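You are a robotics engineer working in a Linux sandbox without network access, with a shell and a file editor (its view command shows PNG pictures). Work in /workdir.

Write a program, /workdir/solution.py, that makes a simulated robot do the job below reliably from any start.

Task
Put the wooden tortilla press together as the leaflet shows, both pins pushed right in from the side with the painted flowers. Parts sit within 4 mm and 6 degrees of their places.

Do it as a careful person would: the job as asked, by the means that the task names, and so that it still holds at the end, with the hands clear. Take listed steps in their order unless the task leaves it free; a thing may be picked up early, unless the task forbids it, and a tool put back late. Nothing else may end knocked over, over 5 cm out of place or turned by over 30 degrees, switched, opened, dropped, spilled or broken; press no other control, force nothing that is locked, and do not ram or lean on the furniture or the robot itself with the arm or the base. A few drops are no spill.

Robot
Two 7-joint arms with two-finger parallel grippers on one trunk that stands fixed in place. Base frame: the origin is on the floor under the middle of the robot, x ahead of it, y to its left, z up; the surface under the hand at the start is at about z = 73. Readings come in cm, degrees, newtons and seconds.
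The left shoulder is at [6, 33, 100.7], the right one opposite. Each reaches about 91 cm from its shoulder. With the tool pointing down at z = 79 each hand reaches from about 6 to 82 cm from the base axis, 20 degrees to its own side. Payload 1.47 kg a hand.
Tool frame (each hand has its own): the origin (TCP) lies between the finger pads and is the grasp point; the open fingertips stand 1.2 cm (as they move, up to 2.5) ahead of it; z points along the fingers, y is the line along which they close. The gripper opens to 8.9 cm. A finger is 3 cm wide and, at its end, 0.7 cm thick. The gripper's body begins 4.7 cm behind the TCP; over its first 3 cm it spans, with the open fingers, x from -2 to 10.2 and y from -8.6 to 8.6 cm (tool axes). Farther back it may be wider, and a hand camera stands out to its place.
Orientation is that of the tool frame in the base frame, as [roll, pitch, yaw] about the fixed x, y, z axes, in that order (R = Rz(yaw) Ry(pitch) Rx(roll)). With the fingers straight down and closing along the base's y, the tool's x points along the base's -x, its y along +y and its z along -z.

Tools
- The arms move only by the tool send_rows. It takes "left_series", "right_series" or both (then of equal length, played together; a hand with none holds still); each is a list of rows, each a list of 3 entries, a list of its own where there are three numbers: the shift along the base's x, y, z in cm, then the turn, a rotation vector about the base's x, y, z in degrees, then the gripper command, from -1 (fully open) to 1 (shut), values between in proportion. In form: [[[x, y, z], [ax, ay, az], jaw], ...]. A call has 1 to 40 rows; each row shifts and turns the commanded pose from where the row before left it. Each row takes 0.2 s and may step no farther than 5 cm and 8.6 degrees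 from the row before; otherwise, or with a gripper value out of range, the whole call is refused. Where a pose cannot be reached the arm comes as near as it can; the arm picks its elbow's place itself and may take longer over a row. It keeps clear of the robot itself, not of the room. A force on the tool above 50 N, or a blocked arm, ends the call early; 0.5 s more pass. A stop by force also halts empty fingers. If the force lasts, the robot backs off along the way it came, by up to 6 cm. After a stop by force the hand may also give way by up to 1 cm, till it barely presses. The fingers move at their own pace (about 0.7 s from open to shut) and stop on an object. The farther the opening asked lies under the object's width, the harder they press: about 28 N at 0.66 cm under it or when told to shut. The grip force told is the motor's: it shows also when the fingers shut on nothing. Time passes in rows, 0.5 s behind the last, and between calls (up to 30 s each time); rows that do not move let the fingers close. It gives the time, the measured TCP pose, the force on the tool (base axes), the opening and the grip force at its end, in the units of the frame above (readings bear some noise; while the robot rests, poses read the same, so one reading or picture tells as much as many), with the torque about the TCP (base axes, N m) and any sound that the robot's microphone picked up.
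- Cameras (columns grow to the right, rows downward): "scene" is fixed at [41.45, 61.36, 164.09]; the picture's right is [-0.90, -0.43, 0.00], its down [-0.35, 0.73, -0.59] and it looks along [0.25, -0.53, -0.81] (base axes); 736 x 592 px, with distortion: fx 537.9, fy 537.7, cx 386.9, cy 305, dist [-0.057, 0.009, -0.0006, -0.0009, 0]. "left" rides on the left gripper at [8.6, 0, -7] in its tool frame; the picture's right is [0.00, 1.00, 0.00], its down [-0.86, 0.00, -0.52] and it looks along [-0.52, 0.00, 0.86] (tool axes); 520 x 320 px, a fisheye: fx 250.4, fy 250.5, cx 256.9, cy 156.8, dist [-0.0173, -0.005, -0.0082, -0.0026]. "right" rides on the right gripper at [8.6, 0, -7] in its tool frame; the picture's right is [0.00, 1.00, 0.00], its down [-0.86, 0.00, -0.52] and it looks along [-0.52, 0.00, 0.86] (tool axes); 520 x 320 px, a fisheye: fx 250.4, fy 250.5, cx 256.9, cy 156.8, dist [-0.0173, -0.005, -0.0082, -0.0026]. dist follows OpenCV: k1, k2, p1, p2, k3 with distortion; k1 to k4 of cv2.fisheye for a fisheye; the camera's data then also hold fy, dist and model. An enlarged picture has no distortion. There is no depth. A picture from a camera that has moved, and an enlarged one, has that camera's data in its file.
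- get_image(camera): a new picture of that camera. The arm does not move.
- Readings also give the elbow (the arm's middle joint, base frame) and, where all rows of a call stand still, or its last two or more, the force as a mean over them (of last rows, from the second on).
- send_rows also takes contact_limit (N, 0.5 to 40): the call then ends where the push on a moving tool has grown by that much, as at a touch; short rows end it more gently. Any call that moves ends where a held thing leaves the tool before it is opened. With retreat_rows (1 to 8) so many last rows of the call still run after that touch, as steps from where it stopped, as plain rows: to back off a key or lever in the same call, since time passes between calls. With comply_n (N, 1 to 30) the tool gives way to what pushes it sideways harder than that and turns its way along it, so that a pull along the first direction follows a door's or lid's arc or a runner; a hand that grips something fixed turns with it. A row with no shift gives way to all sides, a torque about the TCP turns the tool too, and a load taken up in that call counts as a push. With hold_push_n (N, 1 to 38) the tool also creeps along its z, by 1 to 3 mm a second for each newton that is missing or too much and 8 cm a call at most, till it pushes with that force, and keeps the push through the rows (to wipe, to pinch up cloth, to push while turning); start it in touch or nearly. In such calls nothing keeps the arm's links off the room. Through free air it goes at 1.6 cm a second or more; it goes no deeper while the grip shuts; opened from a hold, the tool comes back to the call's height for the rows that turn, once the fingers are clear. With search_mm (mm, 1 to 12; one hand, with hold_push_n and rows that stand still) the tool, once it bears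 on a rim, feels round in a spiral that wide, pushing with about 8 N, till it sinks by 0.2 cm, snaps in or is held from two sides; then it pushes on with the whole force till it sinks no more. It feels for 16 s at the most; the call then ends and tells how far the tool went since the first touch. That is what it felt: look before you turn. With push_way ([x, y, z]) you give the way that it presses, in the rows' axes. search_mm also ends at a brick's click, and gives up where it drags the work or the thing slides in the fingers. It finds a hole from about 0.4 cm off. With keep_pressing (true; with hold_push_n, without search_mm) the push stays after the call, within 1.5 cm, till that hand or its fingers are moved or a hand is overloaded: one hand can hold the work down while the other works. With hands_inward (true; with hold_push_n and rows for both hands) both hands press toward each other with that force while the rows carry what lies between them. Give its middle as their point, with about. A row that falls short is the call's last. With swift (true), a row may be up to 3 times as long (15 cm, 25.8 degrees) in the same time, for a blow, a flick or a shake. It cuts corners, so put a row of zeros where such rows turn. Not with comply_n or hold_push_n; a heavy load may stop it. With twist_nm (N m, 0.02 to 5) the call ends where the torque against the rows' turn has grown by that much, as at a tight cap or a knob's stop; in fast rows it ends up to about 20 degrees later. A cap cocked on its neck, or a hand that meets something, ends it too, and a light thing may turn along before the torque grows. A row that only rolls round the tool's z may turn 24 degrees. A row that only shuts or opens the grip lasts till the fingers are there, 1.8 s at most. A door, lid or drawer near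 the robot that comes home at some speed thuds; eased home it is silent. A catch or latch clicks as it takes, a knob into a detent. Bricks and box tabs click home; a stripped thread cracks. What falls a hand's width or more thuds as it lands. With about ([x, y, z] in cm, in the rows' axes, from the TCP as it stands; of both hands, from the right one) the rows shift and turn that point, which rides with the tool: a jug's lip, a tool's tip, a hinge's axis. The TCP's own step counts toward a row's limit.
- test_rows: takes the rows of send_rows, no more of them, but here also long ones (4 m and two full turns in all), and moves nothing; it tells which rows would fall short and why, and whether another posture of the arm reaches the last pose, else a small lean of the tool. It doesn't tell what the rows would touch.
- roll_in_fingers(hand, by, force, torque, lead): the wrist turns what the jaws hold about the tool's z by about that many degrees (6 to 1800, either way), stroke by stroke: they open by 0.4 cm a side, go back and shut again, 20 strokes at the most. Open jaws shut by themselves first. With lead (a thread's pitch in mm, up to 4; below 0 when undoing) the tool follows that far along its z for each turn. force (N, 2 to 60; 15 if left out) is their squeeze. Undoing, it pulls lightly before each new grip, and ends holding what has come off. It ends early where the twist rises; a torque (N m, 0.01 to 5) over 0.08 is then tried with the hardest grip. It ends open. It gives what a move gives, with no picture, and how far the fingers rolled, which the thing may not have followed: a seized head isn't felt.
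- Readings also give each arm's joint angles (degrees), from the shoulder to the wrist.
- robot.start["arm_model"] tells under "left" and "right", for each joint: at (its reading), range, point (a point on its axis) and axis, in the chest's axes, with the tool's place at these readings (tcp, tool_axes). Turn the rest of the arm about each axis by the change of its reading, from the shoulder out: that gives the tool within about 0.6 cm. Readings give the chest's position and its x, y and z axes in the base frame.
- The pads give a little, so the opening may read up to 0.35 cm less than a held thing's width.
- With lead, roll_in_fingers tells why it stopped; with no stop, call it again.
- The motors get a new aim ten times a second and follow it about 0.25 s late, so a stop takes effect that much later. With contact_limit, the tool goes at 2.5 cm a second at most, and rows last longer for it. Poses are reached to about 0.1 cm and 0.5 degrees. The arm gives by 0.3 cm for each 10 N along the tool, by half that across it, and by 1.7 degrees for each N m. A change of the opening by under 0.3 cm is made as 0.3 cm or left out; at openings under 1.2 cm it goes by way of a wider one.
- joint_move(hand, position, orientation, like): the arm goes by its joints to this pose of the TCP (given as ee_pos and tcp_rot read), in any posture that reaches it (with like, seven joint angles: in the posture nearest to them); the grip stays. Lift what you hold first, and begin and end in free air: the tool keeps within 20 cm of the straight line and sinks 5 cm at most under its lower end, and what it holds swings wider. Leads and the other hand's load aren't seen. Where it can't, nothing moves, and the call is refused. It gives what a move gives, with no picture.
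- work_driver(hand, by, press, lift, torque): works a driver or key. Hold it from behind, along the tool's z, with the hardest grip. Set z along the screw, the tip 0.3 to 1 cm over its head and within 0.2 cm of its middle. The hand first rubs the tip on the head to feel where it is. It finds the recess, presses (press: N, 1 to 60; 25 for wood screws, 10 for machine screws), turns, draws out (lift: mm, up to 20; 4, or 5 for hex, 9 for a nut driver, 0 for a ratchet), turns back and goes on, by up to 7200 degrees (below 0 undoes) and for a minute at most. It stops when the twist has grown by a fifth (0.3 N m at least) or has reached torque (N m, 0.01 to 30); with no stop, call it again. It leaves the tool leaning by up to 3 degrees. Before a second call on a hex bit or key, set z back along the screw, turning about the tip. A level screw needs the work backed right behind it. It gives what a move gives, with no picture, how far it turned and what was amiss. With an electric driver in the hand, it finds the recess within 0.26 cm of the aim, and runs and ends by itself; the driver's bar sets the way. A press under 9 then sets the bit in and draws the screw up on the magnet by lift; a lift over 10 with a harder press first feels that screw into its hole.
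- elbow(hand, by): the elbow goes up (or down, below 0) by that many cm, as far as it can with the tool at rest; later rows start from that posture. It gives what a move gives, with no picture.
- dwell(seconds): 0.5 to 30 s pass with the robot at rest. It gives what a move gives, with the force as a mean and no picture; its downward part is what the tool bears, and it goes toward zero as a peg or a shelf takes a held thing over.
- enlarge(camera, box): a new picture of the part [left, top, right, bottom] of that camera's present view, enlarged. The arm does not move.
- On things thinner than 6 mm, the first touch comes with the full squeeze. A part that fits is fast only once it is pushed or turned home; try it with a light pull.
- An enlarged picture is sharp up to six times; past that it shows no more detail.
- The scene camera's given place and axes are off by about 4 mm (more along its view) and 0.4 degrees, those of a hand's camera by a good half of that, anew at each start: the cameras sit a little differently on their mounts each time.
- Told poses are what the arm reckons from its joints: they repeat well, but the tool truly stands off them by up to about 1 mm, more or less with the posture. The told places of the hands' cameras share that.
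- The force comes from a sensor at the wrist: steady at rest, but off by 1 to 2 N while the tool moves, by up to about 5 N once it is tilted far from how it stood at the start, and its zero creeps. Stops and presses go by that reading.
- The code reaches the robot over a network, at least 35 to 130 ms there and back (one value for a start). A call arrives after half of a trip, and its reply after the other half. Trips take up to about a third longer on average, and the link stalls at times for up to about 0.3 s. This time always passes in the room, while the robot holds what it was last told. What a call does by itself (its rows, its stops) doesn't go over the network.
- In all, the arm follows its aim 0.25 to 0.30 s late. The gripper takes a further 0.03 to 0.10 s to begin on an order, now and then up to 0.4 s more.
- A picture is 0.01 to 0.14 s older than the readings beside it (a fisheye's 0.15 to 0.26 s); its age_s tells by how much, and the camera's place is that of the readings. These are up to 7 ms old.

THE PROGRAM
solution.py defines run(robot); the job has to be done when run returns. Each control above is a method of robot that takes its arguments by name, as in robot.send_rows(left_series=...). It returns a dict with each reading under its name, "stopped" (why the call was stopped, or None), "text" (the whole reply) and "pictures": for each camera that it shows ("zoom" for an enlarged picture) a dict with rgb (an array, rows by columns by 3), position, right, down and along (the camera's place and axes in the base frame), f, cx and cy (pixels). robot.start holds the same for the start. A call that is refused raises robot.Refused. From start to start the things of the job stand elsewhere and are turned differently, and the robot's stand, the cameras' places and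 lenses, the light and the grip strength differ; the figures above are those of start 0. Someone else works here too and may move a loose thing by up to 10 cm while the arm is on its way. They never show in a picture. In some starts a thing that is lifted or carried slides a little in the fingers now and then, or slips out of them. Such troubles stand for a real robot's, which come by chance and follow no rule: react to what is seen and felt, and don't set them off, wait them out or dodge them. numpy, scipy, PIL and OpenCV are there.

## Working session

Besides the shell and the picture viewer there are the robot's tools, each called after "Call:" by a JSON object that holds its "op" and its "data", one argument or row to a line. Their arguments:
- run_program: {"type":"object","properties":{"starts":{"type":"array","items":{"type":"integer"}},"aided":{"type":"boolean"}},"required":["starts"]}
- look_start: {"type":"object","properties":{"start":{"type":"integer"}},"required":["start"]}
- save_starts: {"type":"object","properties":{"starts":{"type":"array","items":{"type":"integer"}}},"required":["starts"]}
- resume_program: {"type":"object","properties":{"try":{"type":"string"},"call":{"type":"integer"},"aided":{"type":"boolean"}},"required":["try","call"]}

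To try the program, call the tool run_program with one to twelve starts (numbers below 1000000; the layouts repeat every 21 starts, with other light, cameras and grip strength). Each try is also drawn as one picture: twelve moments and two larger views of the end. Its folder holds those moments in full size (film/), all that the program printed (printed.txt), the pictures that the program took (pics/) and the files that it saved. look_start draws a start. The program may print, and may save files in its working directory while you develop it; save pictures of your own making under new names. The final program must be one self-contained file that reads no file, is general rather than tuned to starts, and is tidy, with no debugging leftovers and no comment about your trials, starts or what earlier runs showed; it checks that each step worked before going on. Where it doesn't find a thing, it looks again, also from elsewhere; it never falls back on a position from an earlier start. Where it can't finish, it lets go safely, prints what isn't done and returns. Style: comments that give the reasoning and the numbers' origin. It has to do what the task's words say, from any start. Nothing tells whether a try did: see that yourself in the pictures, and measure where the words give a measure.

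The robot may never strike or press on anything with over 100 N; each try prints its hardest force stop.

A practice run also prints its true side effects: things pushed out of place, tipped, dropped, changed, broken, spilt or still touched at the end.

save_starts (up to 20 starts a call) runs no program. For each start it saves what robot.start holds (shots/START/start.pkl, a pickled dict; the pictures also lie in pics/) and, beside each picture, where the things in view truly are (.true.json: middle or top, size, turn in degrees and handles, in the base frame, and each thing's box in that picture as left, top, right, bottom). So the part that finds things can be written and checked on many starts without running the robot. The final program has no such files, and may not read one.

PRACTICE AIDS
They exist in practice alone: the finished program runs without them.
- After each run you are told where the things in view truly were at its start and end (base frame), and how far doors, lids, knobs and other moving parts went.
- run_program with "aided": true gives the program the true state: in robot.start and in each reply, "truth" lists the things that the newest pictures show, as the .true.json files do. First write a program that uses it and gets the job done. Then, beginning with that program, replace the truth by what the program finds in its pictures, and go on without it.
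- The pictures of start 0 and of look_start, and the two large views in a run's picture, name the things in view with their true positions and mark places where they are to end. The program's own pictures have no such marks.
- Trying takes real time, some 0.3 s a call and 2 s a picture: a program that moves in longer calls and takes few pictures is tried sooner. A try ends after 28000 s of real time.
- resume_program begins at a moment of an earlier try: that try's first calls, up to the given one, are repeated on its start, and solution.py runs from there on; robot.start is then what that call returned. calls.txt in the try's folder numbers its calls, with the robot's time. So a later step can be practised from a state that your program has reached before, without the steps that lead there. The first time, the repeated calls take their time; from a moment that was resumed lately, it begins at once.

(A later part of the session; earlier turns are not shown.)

View /workdir/dev/m0.png

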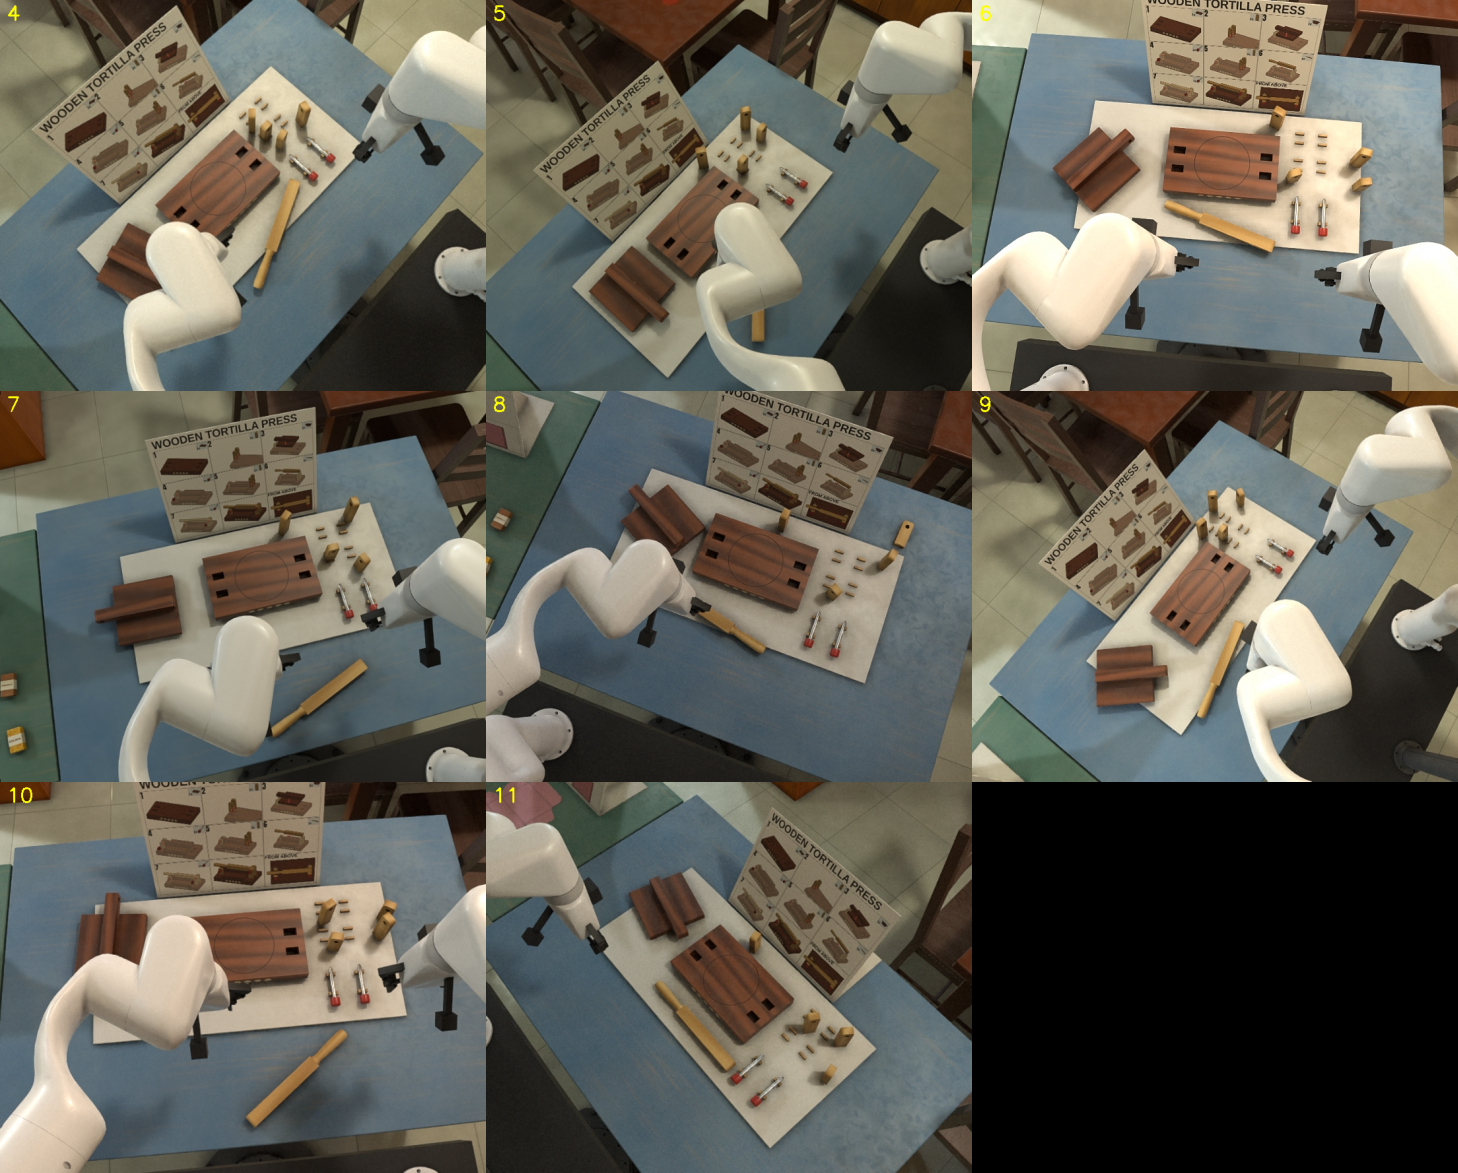

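View /workdir/dev/m1.png

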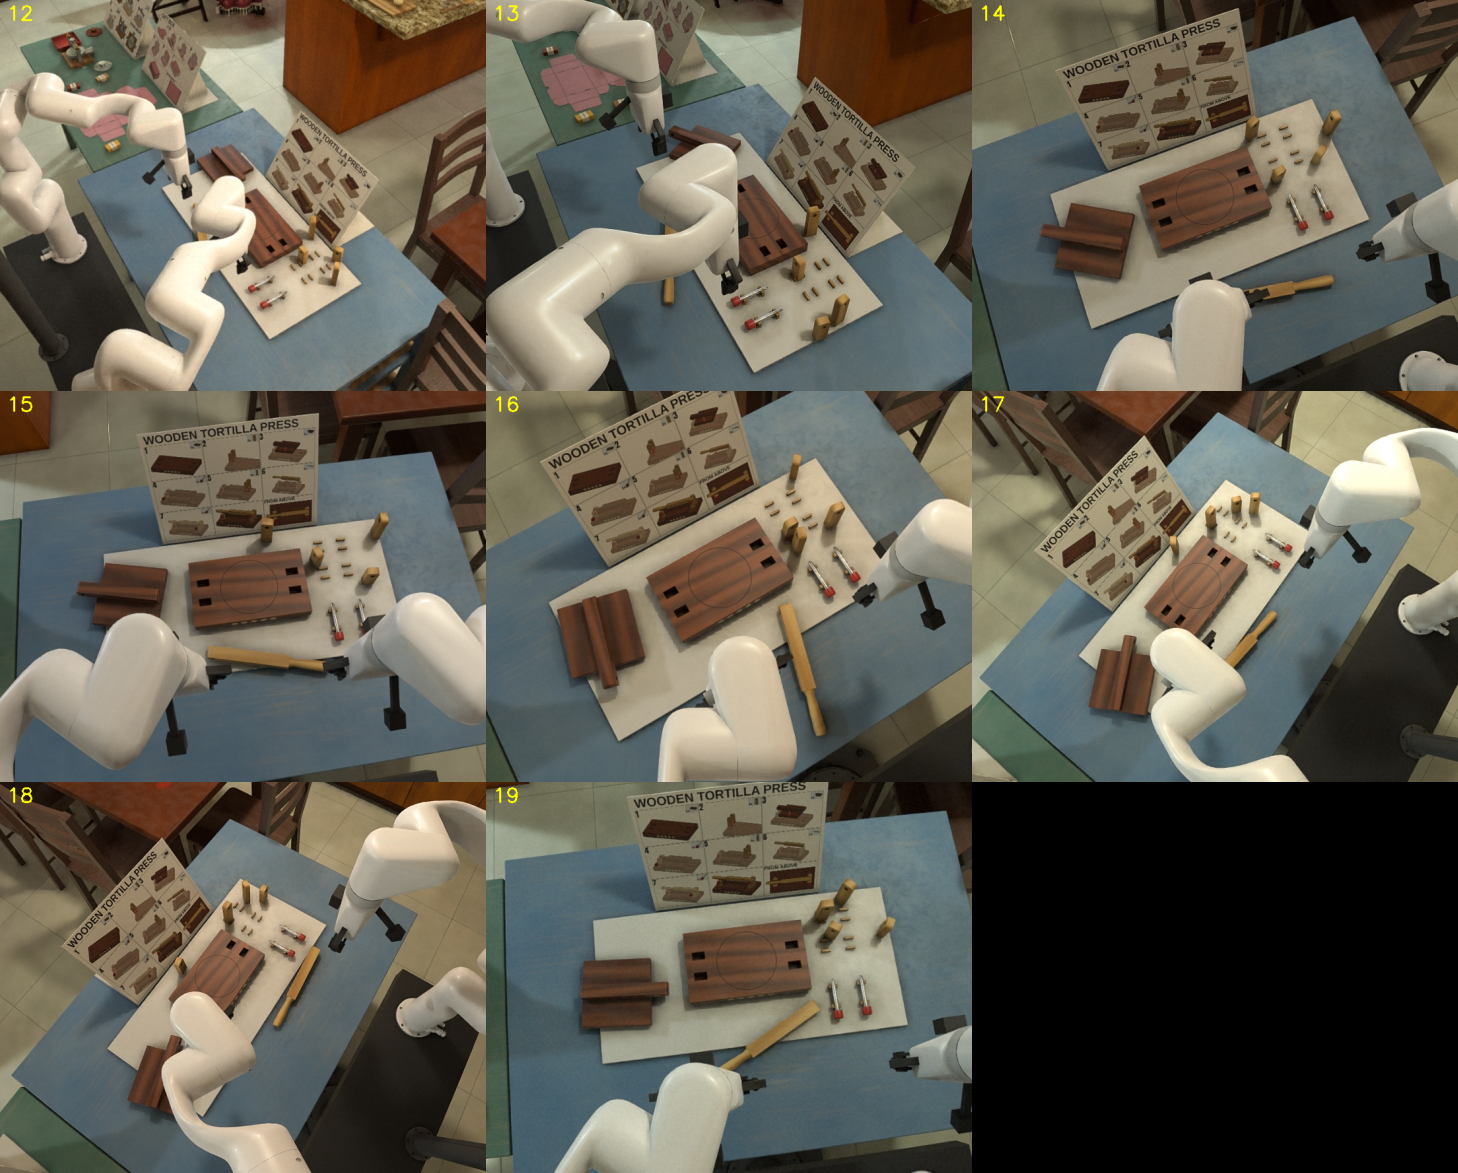

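```bash
cd /workdir
cat > solution.py <<'EOF'
import numpy as np, cv2, time, pickle
from scipy.spatial.transform import Rotation as Rot
def pose(r,h):
    return np.array(r[h+'_ee_pos']), Rot.from_euler('xyz',r[h+'_tcp_rot'],degrees=True)
def down(yaw=0,tilt=0):
    return Rot.from_euler('z',yaw,degrees=True)*Rot.from_euler('y',180-tilt,degrees=True)
def rows(r,h,p,R,jaw):
    p0,R0=pose(r,h); d=np.array(p)-p0; w=np.degrees((R*R0.inv()).as_rotvec())
    n=int(max(2,np.ceil(np.linalg.norm(d)/3),np.ceil(np.linalg.norm(w)/7)))
    return [[list(d/n),list(w/n),jaw]]*n
def run(robot):
    r=robot.start
    t=time.time()
    print(robot.test_rows(right_series=[[[45,0,-25],[0,0,0],-1]]))
    print(robot.test_rows(right_series=[[[10,0,-5],[0,0,0],-1],[[0,0,0],[0,0,-90],-1]]))
    print(robot.test_rows(right_series=[[[10,0,-5],[0,0,0],-1],[[0,0,0],[0,0,90],-1]]))
    print(time.time()-t); t=time.time()
    r=robot.send_rows(left_series=rows(r,'left',[36,45,110],down(),-1))
    print(time.time()-t); t=time.time()
    print(r['text'], type(r['pictures']), list(r['pictures']), list(r))
    def look(h,p,R,jaw=-1,boxes=((130,80,390,240),)):
        nonlocal r
        t=time.time()
        r=robot.send_rows(**{h+'_series':rows(r,h,p,R,jaw)})
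        print(h,p,r[h+'_ee_pos'],r[h+'_tcp_rot'],r[h+'_joint angles'],r['stopped'],r['time'],time.time()-t)
        t=time.time()
        q=robot.get_image(camera=h); print(q['text'],time.time()-t);t=time.time()
        for b in boxes:
            q=robot.enlarge(camera=h,box=list(b)); print(q['text'],q['pictures']['zoom']['rgb'].shape,time.time()-t);t=time.time()
    look('right',[58,-19,90],down())
    look('right',[70,-7,92],down(),0.3)
    look('right',[62,-7,84],down(0,20),0.3)
    look('right',[66,-14,88],down(0,30),0.3)
EOF
```

```text
(no output)
```

Call:
{"op": "run_program", "data": {
  "starts": [0],
  "aided": true
}}

```text
start 0: the program ran to its end; ended at 12 s after 16 calls; force stops 0; side effects: none; picture: runs/003_start0/film.png
truly, at the start (base frame, cm): short post middle [69.8, -13.0, 77.6], turned 150.0 degrees; short post middle [85.7, -19.9, 77.6], turned 28.0 degrees; tall post middle [76.3, -27.8, 79.0], turned 68.0 degrees; tall post middle [80.2, -15.2, 79.0], turned -90.0 degrees; wooden press plate middle [76.7, 40.4, 76.3], turned 166.0 degrees; wooden press lever middle [48.0, 11.3, 75.0], turned -53.0 degrees; press pin middle [59.1, -15.3, 75.6], turned -90.0 degrees; press pin middle [59.1, -22.3, 75.6], turned -90.0 degrees
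truly, at the end (base frame, cm): short post middle [69.8, -13.0, 77.6], turned 150.0 degrees; short post middle [85.7, -19.9, 77.6], turned 28.0 degrees; tall post middle [76.3, -27.8, 79.0], turned 68.0 degrees; tall post middle [80.2, -15.2, 79.0], turned -90.0 degrees; wooden press plate middle [76.7, 40.4, 76.3], turned 166.0 degrees; wooden press lever middle [48.0, 11.3, 75.0], turned -53.0 degrees; press pin middle [59.1, -15.3, 75.6], turned -90.0 degrees; press pin middle [59.1, -22.3, 75.6], turned -90.0 degrees; wooden press base middle [70.7, 4.8, 75.6], turned -90.0 degrees; press board middle [68.7, 4.8, 74.3], turned -90.0 degrees; tortilla press leaflet middle [97.0, 4.8, 86.3], turned -90.0 degrees
_z': [72.7, 77.2]}, {'name': 'press pin', 'centre': [59.1, -15.3, 75.6], 'size': [2.3, 2.3, 9.8], 'yaw': -90.0, 'tilt': 90, 'foot_top_z': [74.2, 76.9]}, {'name': 'press pin', 'centre': [59.1, -22.3, 75.6], 'size': [2.3, 2.3, 9.8], 'yaw': -90.0, 'tilt': 90, 'foot_top_z': [74.2, 76.9]}], 'pictures': {}}
0.9786996841430664
1.7557508945465088
time: 2.9
left_ee_pos: [36.02, 45.09, 110.02]
left_tcp_rot: [-179.9, -0.1, -180.0]
left_ft_force: [0.1, 0.0, 0.1]
left_moment: [-0.02, 0.01, 0.0]
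left_gripper_width: 8.88
left_grip_force: 0.1
left_joint angles: [51.8, -51.1, -43.1, 119.8, -32.6, 100.5, -165.3]
left_elbow: [-3.8, 51.32, 122.12]
right_ee_pos: [41.44, -20.62, 106.71]
right_tcp_rot: [-179.9, 0.0, 180.0]
right_ft_force: [0.0, 0.0, -0.2]
right_moment: [-0.01, -0.01, 0.0]
right_gripper_width: 8.88
right_grip_force: 0.0
right_joint angles: [79.8, -32.4, -45.9, 119.5, -22.8, 84.9, -139.0]
right_elbow: [7.5, -46.11, 127.39]
left joints allow a turn about the tool's z of: [50.0, -360.0]
chest position: [0.01, 0.01, 100.71]
chest axes: [[1.0, 0.0, -0.0001], [0.0, 1.0, 0.0], [0.0001, 0.0, 1.0]] <class 'dict'> [] ['stopped', 'text', 'time', 'left_ee_pos', 'left_tcp_rot', 'left_ft_force', 'left_moment', 'left_gripper_width', 'left_grip_force', 'left_joint angles', 'left_elbow', 'right_ee_pos', 'right_tcp_rot', 'right_ft_force', 'right_moment', 'right_gripper_width', 'right_grip_force', 'right_joint angles', 'right_elbow', "left joints allow a turn about the tool's z of", 'chest position', 'chest axes', 'truth', 'pictures']
right [58, -19, 90] [57.99, -19.04, 89.96] [-179.9, -0.1, 180.0] [49.2, 20.8, -38.2, 106.5, 14.9, 57.9, -175.2] None 5.3 1.751349925994873
taken 1.1069788932800293
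1.72 times; it has an f, cx and cy of its own (520, 520, 3) 0.5737934112548828
right [70, -7, 92] [70.01, -6.94, 92.13] [-180.0, 0.0, 179.9] [33.4, 55.2, -27.2, 45.0, 22.2, 83.5, -165.5] None 8.0 2.046605348587036
taken 0.7349910736083984
1.72 times; it has an f, cx and cy of its own (520, 520, 3) 0.5175871849060059
right [62, -7, 84] [61.99, -6.98, 83.9] [180.0, 20.3, -179.7] [59.2, 31.7, -34.7, 109.9, 16.3, 26.2, -162.5] None 10.5 1.566988229751587
taken 1.3231887817382812
1.72 times; it has an f, cx and cy of its own (520, 520, 3) 0.5696954727172852
right [66, -14, 88] [66.06, -14.01, 88.02] [179.8, 29.6, 179.9] [47.7, 24.9, -30.0, 115.4, 4.0, 15.0, -160.5] None 12.1 1.101456642150879
taken 0.7497923374176025
1.72 times; it has an f, cx and cy of its own (520, 520, 3) 0.6269490718841553
```

```bash
cd /workdir; d=$(ls -d runs/* | tail -1); cat $d/printed.txt | cut -c1-900; ls $d/pics; cat $d/calls.txt | cut -c1-200
```

```text
{'stopped': None, 'text': 'right hand would fall short: row 1 (row 1: joint 1 at its end (1 is at the shoulder); short by 12.0 cm and 0.0 degrees; no clear posture reaches the last pose from here)', 'right hand would fall short': 'row 1 (row 1: joint 1 at its end (1 is at the shoulder); short by 12.0 cm and 0.0 degrees; no clear posture reaches the last pose from here)', 'truth': [{'name': 'short post', 'centre': [69.8, -13.0, 77.6], 'size': [3.0, 1.8, 7.5], 'yaw': 150.0, 'tilt': 0, 'foot_top_z': [73.9, 81.4]}, {'name': 'short post', 'centre': [85.7, -19.9, 77.6], 'size': [3.0, 1.8, 7.5], 'yaw': 28.0, 'tilt': 0, 'foot_top_z': [73.9, 81.4]}, {'name': 'tall post', 'centre': [76.3, -27.8, 79.0], 'size': [3.0, 1.8, 10.2], 'yaw': 68.0, 'tilt': 0, 'foot_top_z': [73.9, 84.1]}, {'name': 'tall post', 'centre': [80.2, -15.2, 79.0], 'size': [3.0, 1.8, 10.2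], 'yaw': -90.0, 'tilt': 0, 'foot_top_z': [
{'stopped': None, 'text': 'every row is in reach', 'every row is in reach': '', 'truth': [{'name': 'short post', 'centre': [69.8, -13.0, 77.6], 'size': [3.0, 1.8, 7.5], 'yaw': 150.0, 'tilt': 0, 'foot_top_z': [73.9, 81.4]}, {'name': 'short post', 'centre': [85.7, -19.9, 77.6], 'size': [3.0, 1.8, 7.5], 'yaw': 28.0, 'tilt': 0, 'foot_top_z': [73.9, 81.4]}, {'name': 'tall post', 'centre': [76.3, -27.8, 79.0], 'size': [3.0, 1.8, 10.2], 'yaw': 68.0, 'tilt': 0, 'foot_top_z': [73.9, 84.1]}, {'name': 'tall post', 'centre': [80.2, -15.2, 79.0], 'size': [3.0, 1.8, 10.2], 'yaw': -90.0, 'tilt': 0, 'foot_top_z': [73.9, 84.1]}, {'name': 'wooden press plate', 'centre': [76.7, 40.4, 76.3], 'size': [21.0, 16.4, 4.8], 'yaw': 166.0, 'tilt': 0, 'foot_top_z': [73.9, 78.7]}, {'name': 'wooden press lever', 'centre': [48.0, 11.3, 75.0], 'size': [29.7, 3.0, 2.6], 'yaw': -53.0, 'tilt': 5, 'foot_top_z': [72.7, 77.2]
{'stopped': None, 'text': 'right hand would fall short: row 2 (row 2: joint 7 at its end (1 is at the shoulder); short by 0.0 cm and 26.0 degrees; another posture of the arm reaches the last pose)', 'right hand would fall short': 'row 2 (row 2: joint 7 at its end (1 is at the shoulder); short by 0.0 cm and 26.0 degrees; another posture of the arm reaches the last pose)', 'truth': [{'name': 'short post', 'centre': [69.8, -13.0, 77.6], 'size': [3.0, 1.8, 7.5], 'yaw': 150.0, 'tilt': 0, 'foot_top_z': [73.9, 81.4]}, {'name': 'short post', 'centre': [85.7, -19.9, 77.6], 'size': [3.0, 1.8, 7.5], 'yaw': 28.0, 'tilt': 0, 'foot_top_z': [73.9, 81.4]}, {'name': 'tall post', 'centre': [76.3, -27.8, 79.0], 'size': [3.0, 1.8, 10.2], 'yaw': 68.0, 'tilt': 0, 'foot_top_z': [73.9, 84.1]}, {'name': 'tall post', 'centre': [80.2, -15.2, 79.0], 'size': [3.0, 1.8, 10.2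], 'yaw': -90.0, 'tilt': 0, 'foot_top_z': [
0.9786996841430664
1.7557508945465088
time: 2.9
left_ee_pos: [36.02, 45.09, 110.02]
left_tcp_rot: [-179.9, -0.1, -180.0]
left_ft_force: [0.1, 0.0, 0.1]
left_moment: [-0.02, 0.01, 0.0]
left_gripper_width: 8.88
left_grip_force: 0.1
left_joint angles: [51.8, -51.1, -43.1, 119.8, -32.6, 100.5, -165.3]
left_elbow: [-3.8, 51.32, 122.12]
right_ee_pos: [41.44, -20.62, 106.71]
right_tcp_rot: [-179.9, 0.0, 180.0]
right_ft_force: [0.0, 0.0, -0.2]
right_moment: [-0.01, -0.01, 0.0]
right_gripper_width: 8.88
right_grip_force: 0.0
right_joint angles: [79.8, -32.4, -45.9, 119.5, -22.8, 84.9, -139.0]
right_elbow: [7.5, -46.11, 127.39]
left joints allow a turn about the tool's z of: [50.0, -360.0]
chest position: [0.01, 0.01, 100.71]
chest axes: [[1.0, 0.0, -0.0001], [0.0, 1.0, 0.0], [0.0001, 0.0, 1.0]] <class 'dict'> [] ['stopped', 'text', 'time', 'left_ee_pos', 'left_tcp_rot', 'left_ft_force', 'left_moment', 'left_gripper_width', 'left_grip_force', 'left_joint angles', 'left_elbow', 'right_ee_pos', 'right_tcp_rot', 'right_ft_force', 'right_moment', 'right_gripper_width', 'right_grip_force', 'right_joint angles', 'right_elbow', "left joints allow a turn about the tool's z of", 'chest position', 'chest axes', 'truth', 'pictures']
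right [58, -19, 90] [57.99, -19.04, 89.96] [-179.9, -0.1, 180.0] [49.2, 20.8, -38.2, 106.5, 14.9, 57.9, -175.2] None 5.3 1.751349925994873
taken 1.1069788932800293
1.72 times; it has an f, cx and cy of its own (520, 520, 3) 0.5737934112548828
right [70, -7, 92] [70.01, -6.94, 92.13] [-180.0, 0.0, 179.9] [33.4, 55.2, -27.2, 45.0, 22.2, 83.5, -165.5] None 8.0 2.046605348587036
taken 0.7349910736083984
1.72 times; it has an f, cx and cy of its own (520, 520, 3) 0.5175871849060059
right [62, -7, 84] [61.99, -6.98, 83.9] [180.0, 20.3, -179.7] [59.2, 31.7, -34.7, 109.9, 16.3, 26.2, -162.5] None 10.5 1.566988229751587
taken 1.3231887817382812
1.72 times; it has an f, cx and cy of its own (520, 520, 3) 0.5696954727172852
right [66, -14, 88] [66.06, -14.01, 88.02] [179.8, 29.6, 179.9] [47.7, 24.9, -30.0, 115.4, 4.0, 15.0, -160.5] None 12.1 1.101456642150879
taken 0.7497923374176025
1.72 times; it has an f, cx and cy of its own (520, 520, 3) 0.6269490718841553
000_left.json
000_left.png
000_right.json
000_right.png
000_scene.json
000_scene.png
007_right.json
007_right.png
008_zoom.json
008_zoom.png
010_right.json
010_right.png
011_zoom.json
011_zoom.png
014_right.json
014_right.png
015_zoom.json
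015_zoom.png
017_right.json
017_right.png
018_zoom.json
018_zoom.png
1 0.1 s test_rows
2 0.2 s test_rows
3 0.3 s test_rows
4 2.9 s send_rows
5 5.3 s send_rows
6 5.3 s get_image
7 5.5 s enlarge
8 8.0 s send_rows
9 8.1 s get_image
10 8.2 s enlarge
11 10.5 s send_rows
12 10.6 s get_image
13 10.7 s enlarge
14 12.1 s send_rows
15 12.2 s get_image
16 12.3 s enlarge
```

```bash
cd /workdir; cat > dev/grid.py <<'EOF'
import sys, cv2, numpy as np
def grid(ims, cols, out=None, scale=1.0):
    ims=[cv2.resize(i,None,fx=scale,fy=scale,interpolation=cv2.INTER_AREA) if scale!=1 else i for i in ims]
    h=max(i.shape[0] for i in ims); w=max(i.shape[1] for i in ims)
    rows=-(-len(ims)//cols); g=np.zeros((rows*h,min(cols,len(ims))*w,3),np.uint8)
    for k,i in enumerate(ims): g[k//cols*h:k//cols*h+i.shape[0],k%cols*w:k%cols*w+i.shape[1]]=i
    if out: cv2.imwrite(out,g)
    return g
if __name__=='__main__':
    grid([cv2.imread(f) for f in sys.argv[4:]],int(sys.argv[2]),sys.argv[1],float(sys.argv[3]))
EOF
d=runs/003_start0/pics; python3 dev/grid.py dev/g.png 3 1 $d/007_right.png $d/010_right.png $d/014_right.png $d/008_zoom.png $d/011_zoom.png $d/015_zoom.png; cat $d/007_right.json $d/008_zoom.json; head -1 runs/003_start0/printed.txt | grep -o "{'name': 'tortilla[^}]*}"; grep -o "{'name': 'tortilla[^}]*}" runs/003_start0/printed.txt | head -2; grep -ho '{"name": "tortilla[^}]*}' shots/*/pics/*.true.json | head -5;  grep -ho '"name": "[^"]*"' shots/*/pics/*.true.json | sort | uniq -c
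```

```text
{"position": [49.54, -18.97, 97.08], "right": [0.001, 1.0, -0.0025], "down": [0.8565, 0.0005, 0.5161], "along": [0.5161, -0.0027, -0.8565], "f": 250.4, "cx": 256.9, "cy": 156.8, "fy": 250.5, "dist": [-0.0173, -0.005, -0.0082, -0.0026], "model": "fisheye", "age_s": 0.182}{"position": [49.52, -18.96, 97.07], "right": [0.0008, 1.0, -0.0024], "down": [0.8565, 0.0006, 0.5162], "along": [0.5162, -0.0025, -0.8565], "f": 431.1, "cx": 252.1, "cy": 252.9, "age_s": 0.182}     48 "name": "press board"
    120 "name": "press pin"
    120 "name": "short post"
    120 "name": "tall post"
     51 "name": "wooden press base"
     60 "name": "wooden press lever"
     60 "name": "wooden press plate"
```

View /workdir/dev/g.png

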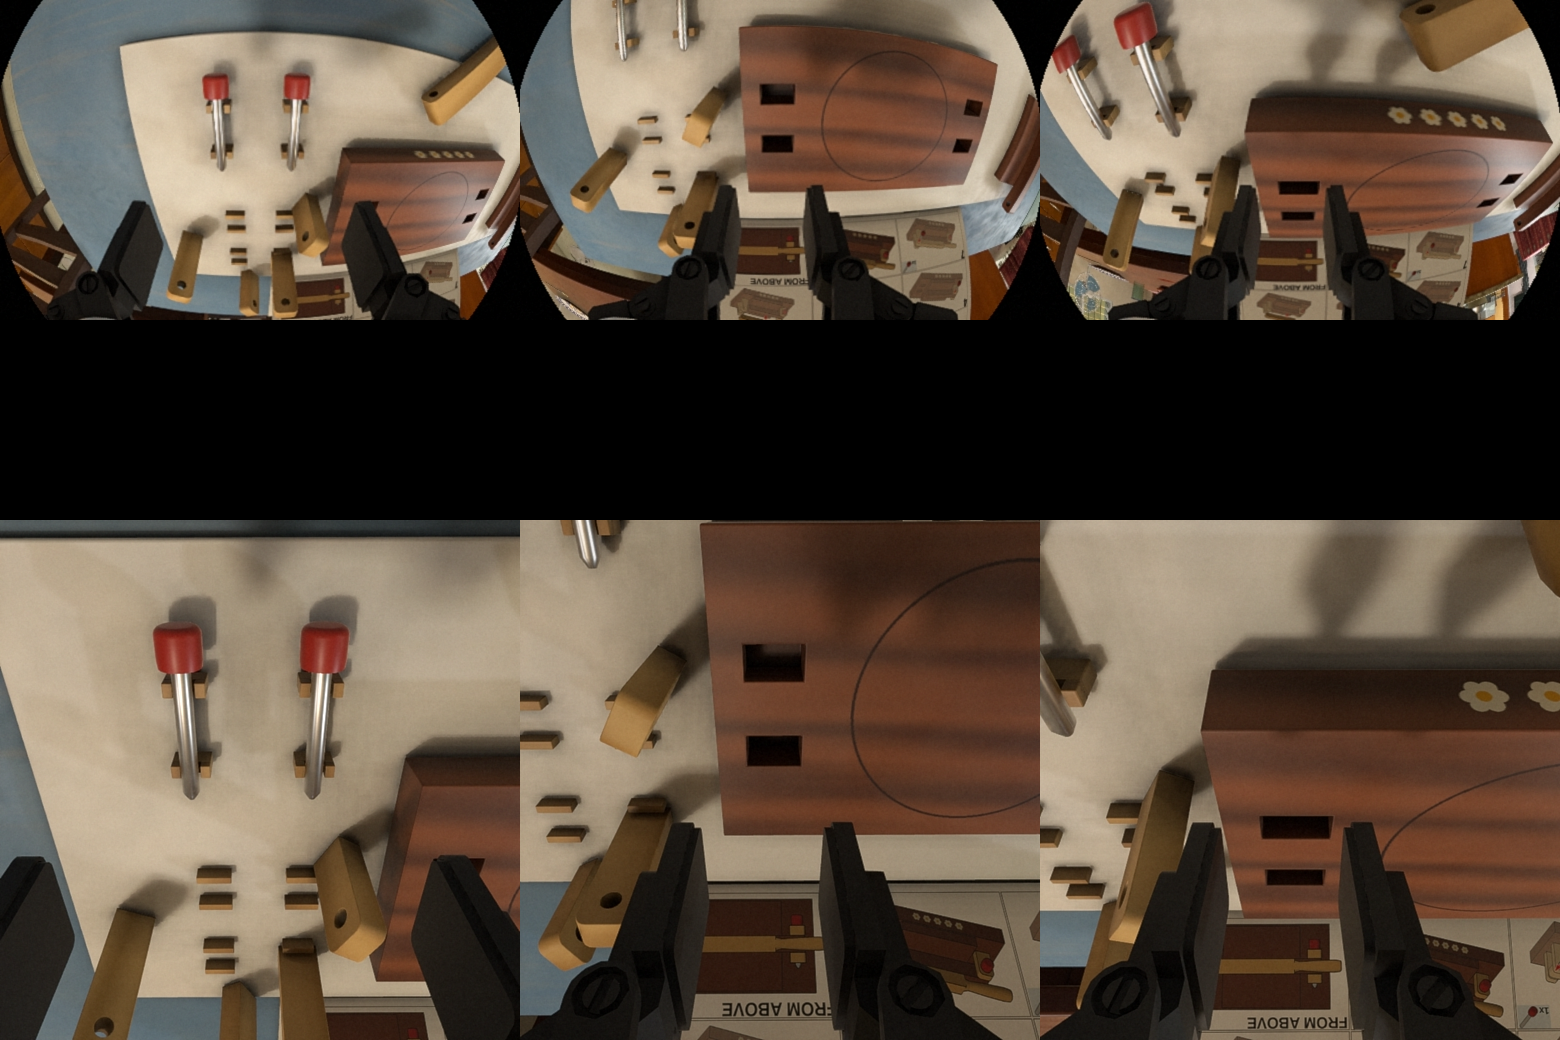

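```bash
cd /workdir; cat > solution.py <<'EOF'
import numpy as np, cv2, time, pickle
from scipy.spatial.transform import Rotation as Rot
def pose(r,h):
    return np.array(r[h+'_ee_pos']), Rot.from_euler('xyz',r[h+'_tcp_rot'],degrees=True)
def down(yaw=0,tilt=0):
    return Rot.from_euler('z',yaw,degrees=True)*Rot.from_euler('y',180-tilt,degrees=True)
def rows(r,h,p,R,jaw):
    p0,R0=pose(r,h); d=np.array(p)-p0; w=np.degrees((R*R0.inv()).as_rotvec())
    n=int(max(2,np.ceil(np.linalg.norm(d)/3),np.ceil(np.linalg.norm(w)/7)))
    return [[list(d/n),list(w/n),jaw]]*n+[[[0,0,0],[0,0,0],jaw]]*2
def run(robot):
    r=robot.start; log=[]
    def go(h,p,R,jaw=-1):
        nonlocal r
        r=robot.send_rows(**{h+'_series':rows(r,h,p,R,jaw)})
        print(h,p,r[h+'_ee_pos'],r[h+'_tcp_rot'],r[h+'_joint angles'],r['stopped'])
    def look(h,p,R,jaw=-1,boxes=((100,0,420,320),)):
        go(h,p,R,jaw)
        q=robot.get_image(camera=h); log.append((h,q))
        for b in boxes:
            q=robot.enlarge(camera=h,box=list(b)); log.append((h,q))
    go('right',[35,-45,105],down())
    look('left',[46,27,92],down(0,0))
    look('left',[46,24,79.5],down(0,35),-1,((140,60,380,300),(190,130,330,270)))
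    go('left',[46,27,92],down(0,0))
    look('left',[64,29,95],down(0,0))
    look('left',[62,30,95],down(90,0))
    look('left',[58,8,95],down(90,0))
    look('left',[64,10,88],down(0,0),0.3)
    look('left',[66,0,94],down(0,0),0.3)
    go('left',[35,45,105],down())
    look('right',[46,-2,94],down(0,0))
    look('right',[42,6,82],down(0,15))
    look('right',[43,-14,80],down(28,25),-1,((140,40,380,280),))
    go('right',[46,-14,94],down(0,0))
    look('right',[57,-23.5,86],down(0,0),-1,((170,40,350,220),))
    look('right',[54,-12,84],down(-90,0),-1,((150,40,370,260),))
    go('right',[54,-12,94],down(0,0))
    look('right',[67,-11,90],down(0,0),0.3)
    look('right',[65,-27,93],down(0,0))
    look('right',[69,-30,90],down(0,30))
    look('right',[60,-10,100],down(0,30))
    go('right',[35,-45,105],down())
    for b in [(100,240,300,440),(260,200,500,400),(310,340,530,480),(470,130,600,260),(490,270,590,370),(190,0,520,220)]:
        log.append(('scene',robot.enlarge(camera='scene',box=list(b))))
    pickle.dump(log,open('meas19.pkl','wb'))
EOF
```

```text
(no output)
```

Call:
{"op": "run_program", "data": {
  "starts": [19],
  "aided": true
}}

```text
start 19: the program ran to its end; ended at 66 s after 61 calls; force stops 0; side effects: none; picture: runs/004_start19/film.png
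truly, at the start (base frame, cm): short post middle [70.4, -21.9, 77.6], turned -125.0 degrees; short post middle [69.6, -34.9, 77.6], turned 149.0 degrees; tall post middle [79.3, -26.2, 79.0], turned -138.0 degrees; tall post middle [75.2, -20.2, 79.0], turned -90.0 degrees; wooden press plate middle [61.9, 29.4, 76.3], turned 86.0 degrees; wooden press lever middle [46.3, -2.4, 75.2], turned -62.0 degrees; press pin middle [54.1, -20.3, 75.6], turned -90.0 degrees; press pin middle [54.1, -27.3, 75.6], turned -90.0 degrees; wooden press base middle [65.7, -0.2, 75.6], turned -90.0 degrees; press board middle [63.7, -0.2, 74.3], turned -90.0 degrees
truly, at the end (base frame, cm): short post middle [70.4, -21.9, 77.6], turned -125.0 degrees; short post middle [69.6, -34.9, 77.6], turned 149.0 degrees; tall post middle [79.3, -26.2, 79.0], turned -138.0 degrees; tall post middle [75.2, -20.2, 79.0], turned -90.0 degrees; wooden press plate middle [61.9, 29.4, 76.3], turned 86.0 degrees; wooden press lever middle [46.3, -2.4, 75.2], turned -62.0 degrees; press pin middle [54.1, -20.3, 75.6], turned -90.0 degrees; press pin middle [54.1, -27.3, 75.6], turned -90.0 degrees
105] [34.95, -45.01, 104.99] [-180.0, 0.0, -180.0] [57.6, -63.1, -46.2, 128.9, -41.0, 101.4, -157.4] None
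left [46, 27, 92] [46.05, 27.02, 91.97] [-180.0, 0.0, 180.0] [28.3, -9.5, -19.3, 134.8, -3.8, 54.2, -168.4] None
left [46, 24, 79.5] [46.02, 24.0, 79.57] [-179.9, 35.1, 179.9] [-4.8, 5.1, 13.0, 146.1, -136.9, 8.0, -36.8] None
left [46, 27, 92] [45.98, 26.98, 91.96] [-180.0, -0.3, 179.8] [-89.4, 38.1, 107.0, 132.1, -39.8, 67.1, -140.1] None
left [64, 29, 95] [63.97, 28.99, 94.99] [180.0, 0.0, -179.7] [-46.2, 43.8, 71.7, 88.2, -42.1, 78.8, -150.5] None
left [62, 30, 95] [62.04, 30.09, 95.02] [179.7, 0.1, -90.0] [-43.7, 30.0, 58.3, 94.9, -26.8, 70.7, -69.5] None
left [58, 8, 95] [58.02, 7.96, 95.01] [-179.8, 0.1, -89.9] [-18.7, 33.5, 58.0, 90.7, -29.6, 72.3, -45.7] None
left [64, 10, 88] [63.99, 10.09, 87.97] [-180.0, -0.1, -179.8] [-19.6, 53.9, 64.5, 80.6, -48.7, 75.8, -132.7] None
left [66, 0, 94] [66.06, 0.01, 93.98] [180.0, -0.1, 179.8] [8.3, 61.2, 58.1, 43.3, -48.0, 92.0, -136.3] None
left [35, 45, 105] [35.06, 45.03, 105.04] [179.9, 0.2, 179.6] [-119.2, 66.1, 133.7, 128.4, -43.1, 103.9, -155.3] None
right [46, -2, 94] [46.03, -1.9, 94.03] [-180.0, 0.0, 179.9] [99.5, 20.3, -68.5, 110.4, 21.1, 63.5, -157.3] None
right [42, 6, 82] [41.95, 5.95, 81.87] [-179.9, 15.0, -179.8] [107.1, 33.7, -58.0, 122.3, 29.8, 32.7, -148.6] None
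right [43, -14, 80] [42.97, -13.99, 80.02] [-179.9, 25.1, -152.0] [29.2, 3.2, -5.8, 159.6, -15.0, -8.1, -169.1] None
right [46, -14, 94] [46.14, -14.05, 94.03] [-180.0, -0.2, 179.9] [18.9, -3.1, 6.2, 124.9, 0.5, 58.3, -155.1] None
right [57, -23.5, 86] [56.96, -23.48, 85.94] [-179.9, 0.1, -180.0] [10.5, 16.4, 0.1, 114.7, -0.2, 48.8, -169.3] None
right [54, -12, 84] [53.97, -12.05, 84.0] [179.9, 0.0, 90.0] [29.2, 19.2, -6.0, 114.4, 2.7, 46.4, -68.3] None
right [54, -12, 94] [53.94, -12.04, 94.02] [-180.0, 0.1, -179.9] [18.3, 11.4, 5.8, 107.5, -1.3, 61.1, -155.5] None
right [67, -11, 90] [66.95, -11.04, 90.0] [-180.0, 0.1, -179.8] [18.5, 38.9, 2.0, 72.9, -1.4, 68.1, -159.6] None
right [65, -27, 93] [65.0, -26.96, 93.0] [180.0, 0.0, 179.8] [5.3, 25.5, 0.6, 89.0, -0.3, 65.5, -173.7] None
right [69, -30, 90] [68.98, -29.98, 90.01] [180.0, 29.6, -180.0] [3.0, 19.4, -0.4, 115.8, -4.8, 15.3, -172.9] None
right [60, -10, 100] [60.02, -10.02, 100.05] [179.9, 30.0, -180.0] [24.1, 4.5, 1.9, 116.3, -23.3, 33.9, -137.5] None
right [35, -45, 105] [34.95, -44.95, 104.96] [-179.9, 0.1, -179.9] [35.9, -47.1, -39.5, 131.3, -27.9, 88.5, -172.8] None
```

```bash
cd /workdir; d=$(ls -d runs/* | tail -1); ls $d $d/pics | tr '\n' ' '; python3 dev/grid.py dev/g.png 3 1 $(ls $d/pics/*zoom.png | head -9);  python3 dev/grid.py dev/g2.png 3 1 $(ls $d/pics/*zoom.png | tail -n +10 | head -9)
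```

```text
runs/004_start19: calls.txt film film.png meas19.pkl pics printed.txt solution.py  runs/004_start19/pics: 000_left.json 000_left.png 000_right.json 000_right.png 000_scene.json 000_scene.png 004_left.json 004_left.png 005_zoom.json 005_zoom.png 007_left.json 007_left.png 008_zoom.json 008_zoom.png 009_zoom.json 009_zoom.png 013_left.json 013_left.png 014_zoom.json 014_zoom.png 017_left.json 017_left.png 018_zoom.json 018_zoom.png 020_left.json 020_left.png 021_zoom.json 021_zoom.png 024_left.json 024_left.png 025_zoom.json 025_zoom.png 027_left.json 027_left.png 028_zoom.json 028_zoom.png 032_right.json 032_right.png 033_zoom.json 033_zoom.png 036_right.json 036_right.png 037_zoom.json 037_zoom.png 039_right.json 039_right.png 040_zoom.json 040_zoom.png 044_right.json 044_right.png 045_zoom.json 045_zoom.png 047_right.json 047_right.png 048_zoom.json 048_zoom.png 052_right.json 052_right.png 053_zoom.json 053_zoom.png 055_right.json 055_right.png 056_zoom.json 056_zoom.png 059_right.json 059_right.png 060_zoom.json 060_zoom.png 062_right.json 062_right.png 063_zoom.json 063_zoom.png 066_zoom.json 066_zoom.png 067_zoom.json 067_zoom.png 068_zoom.json 068_zoom.png 069_zoom.json 069_zoom.png 070_zoom.json 070_zoom.png 071_zoom.json 071_zoom.png 
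```

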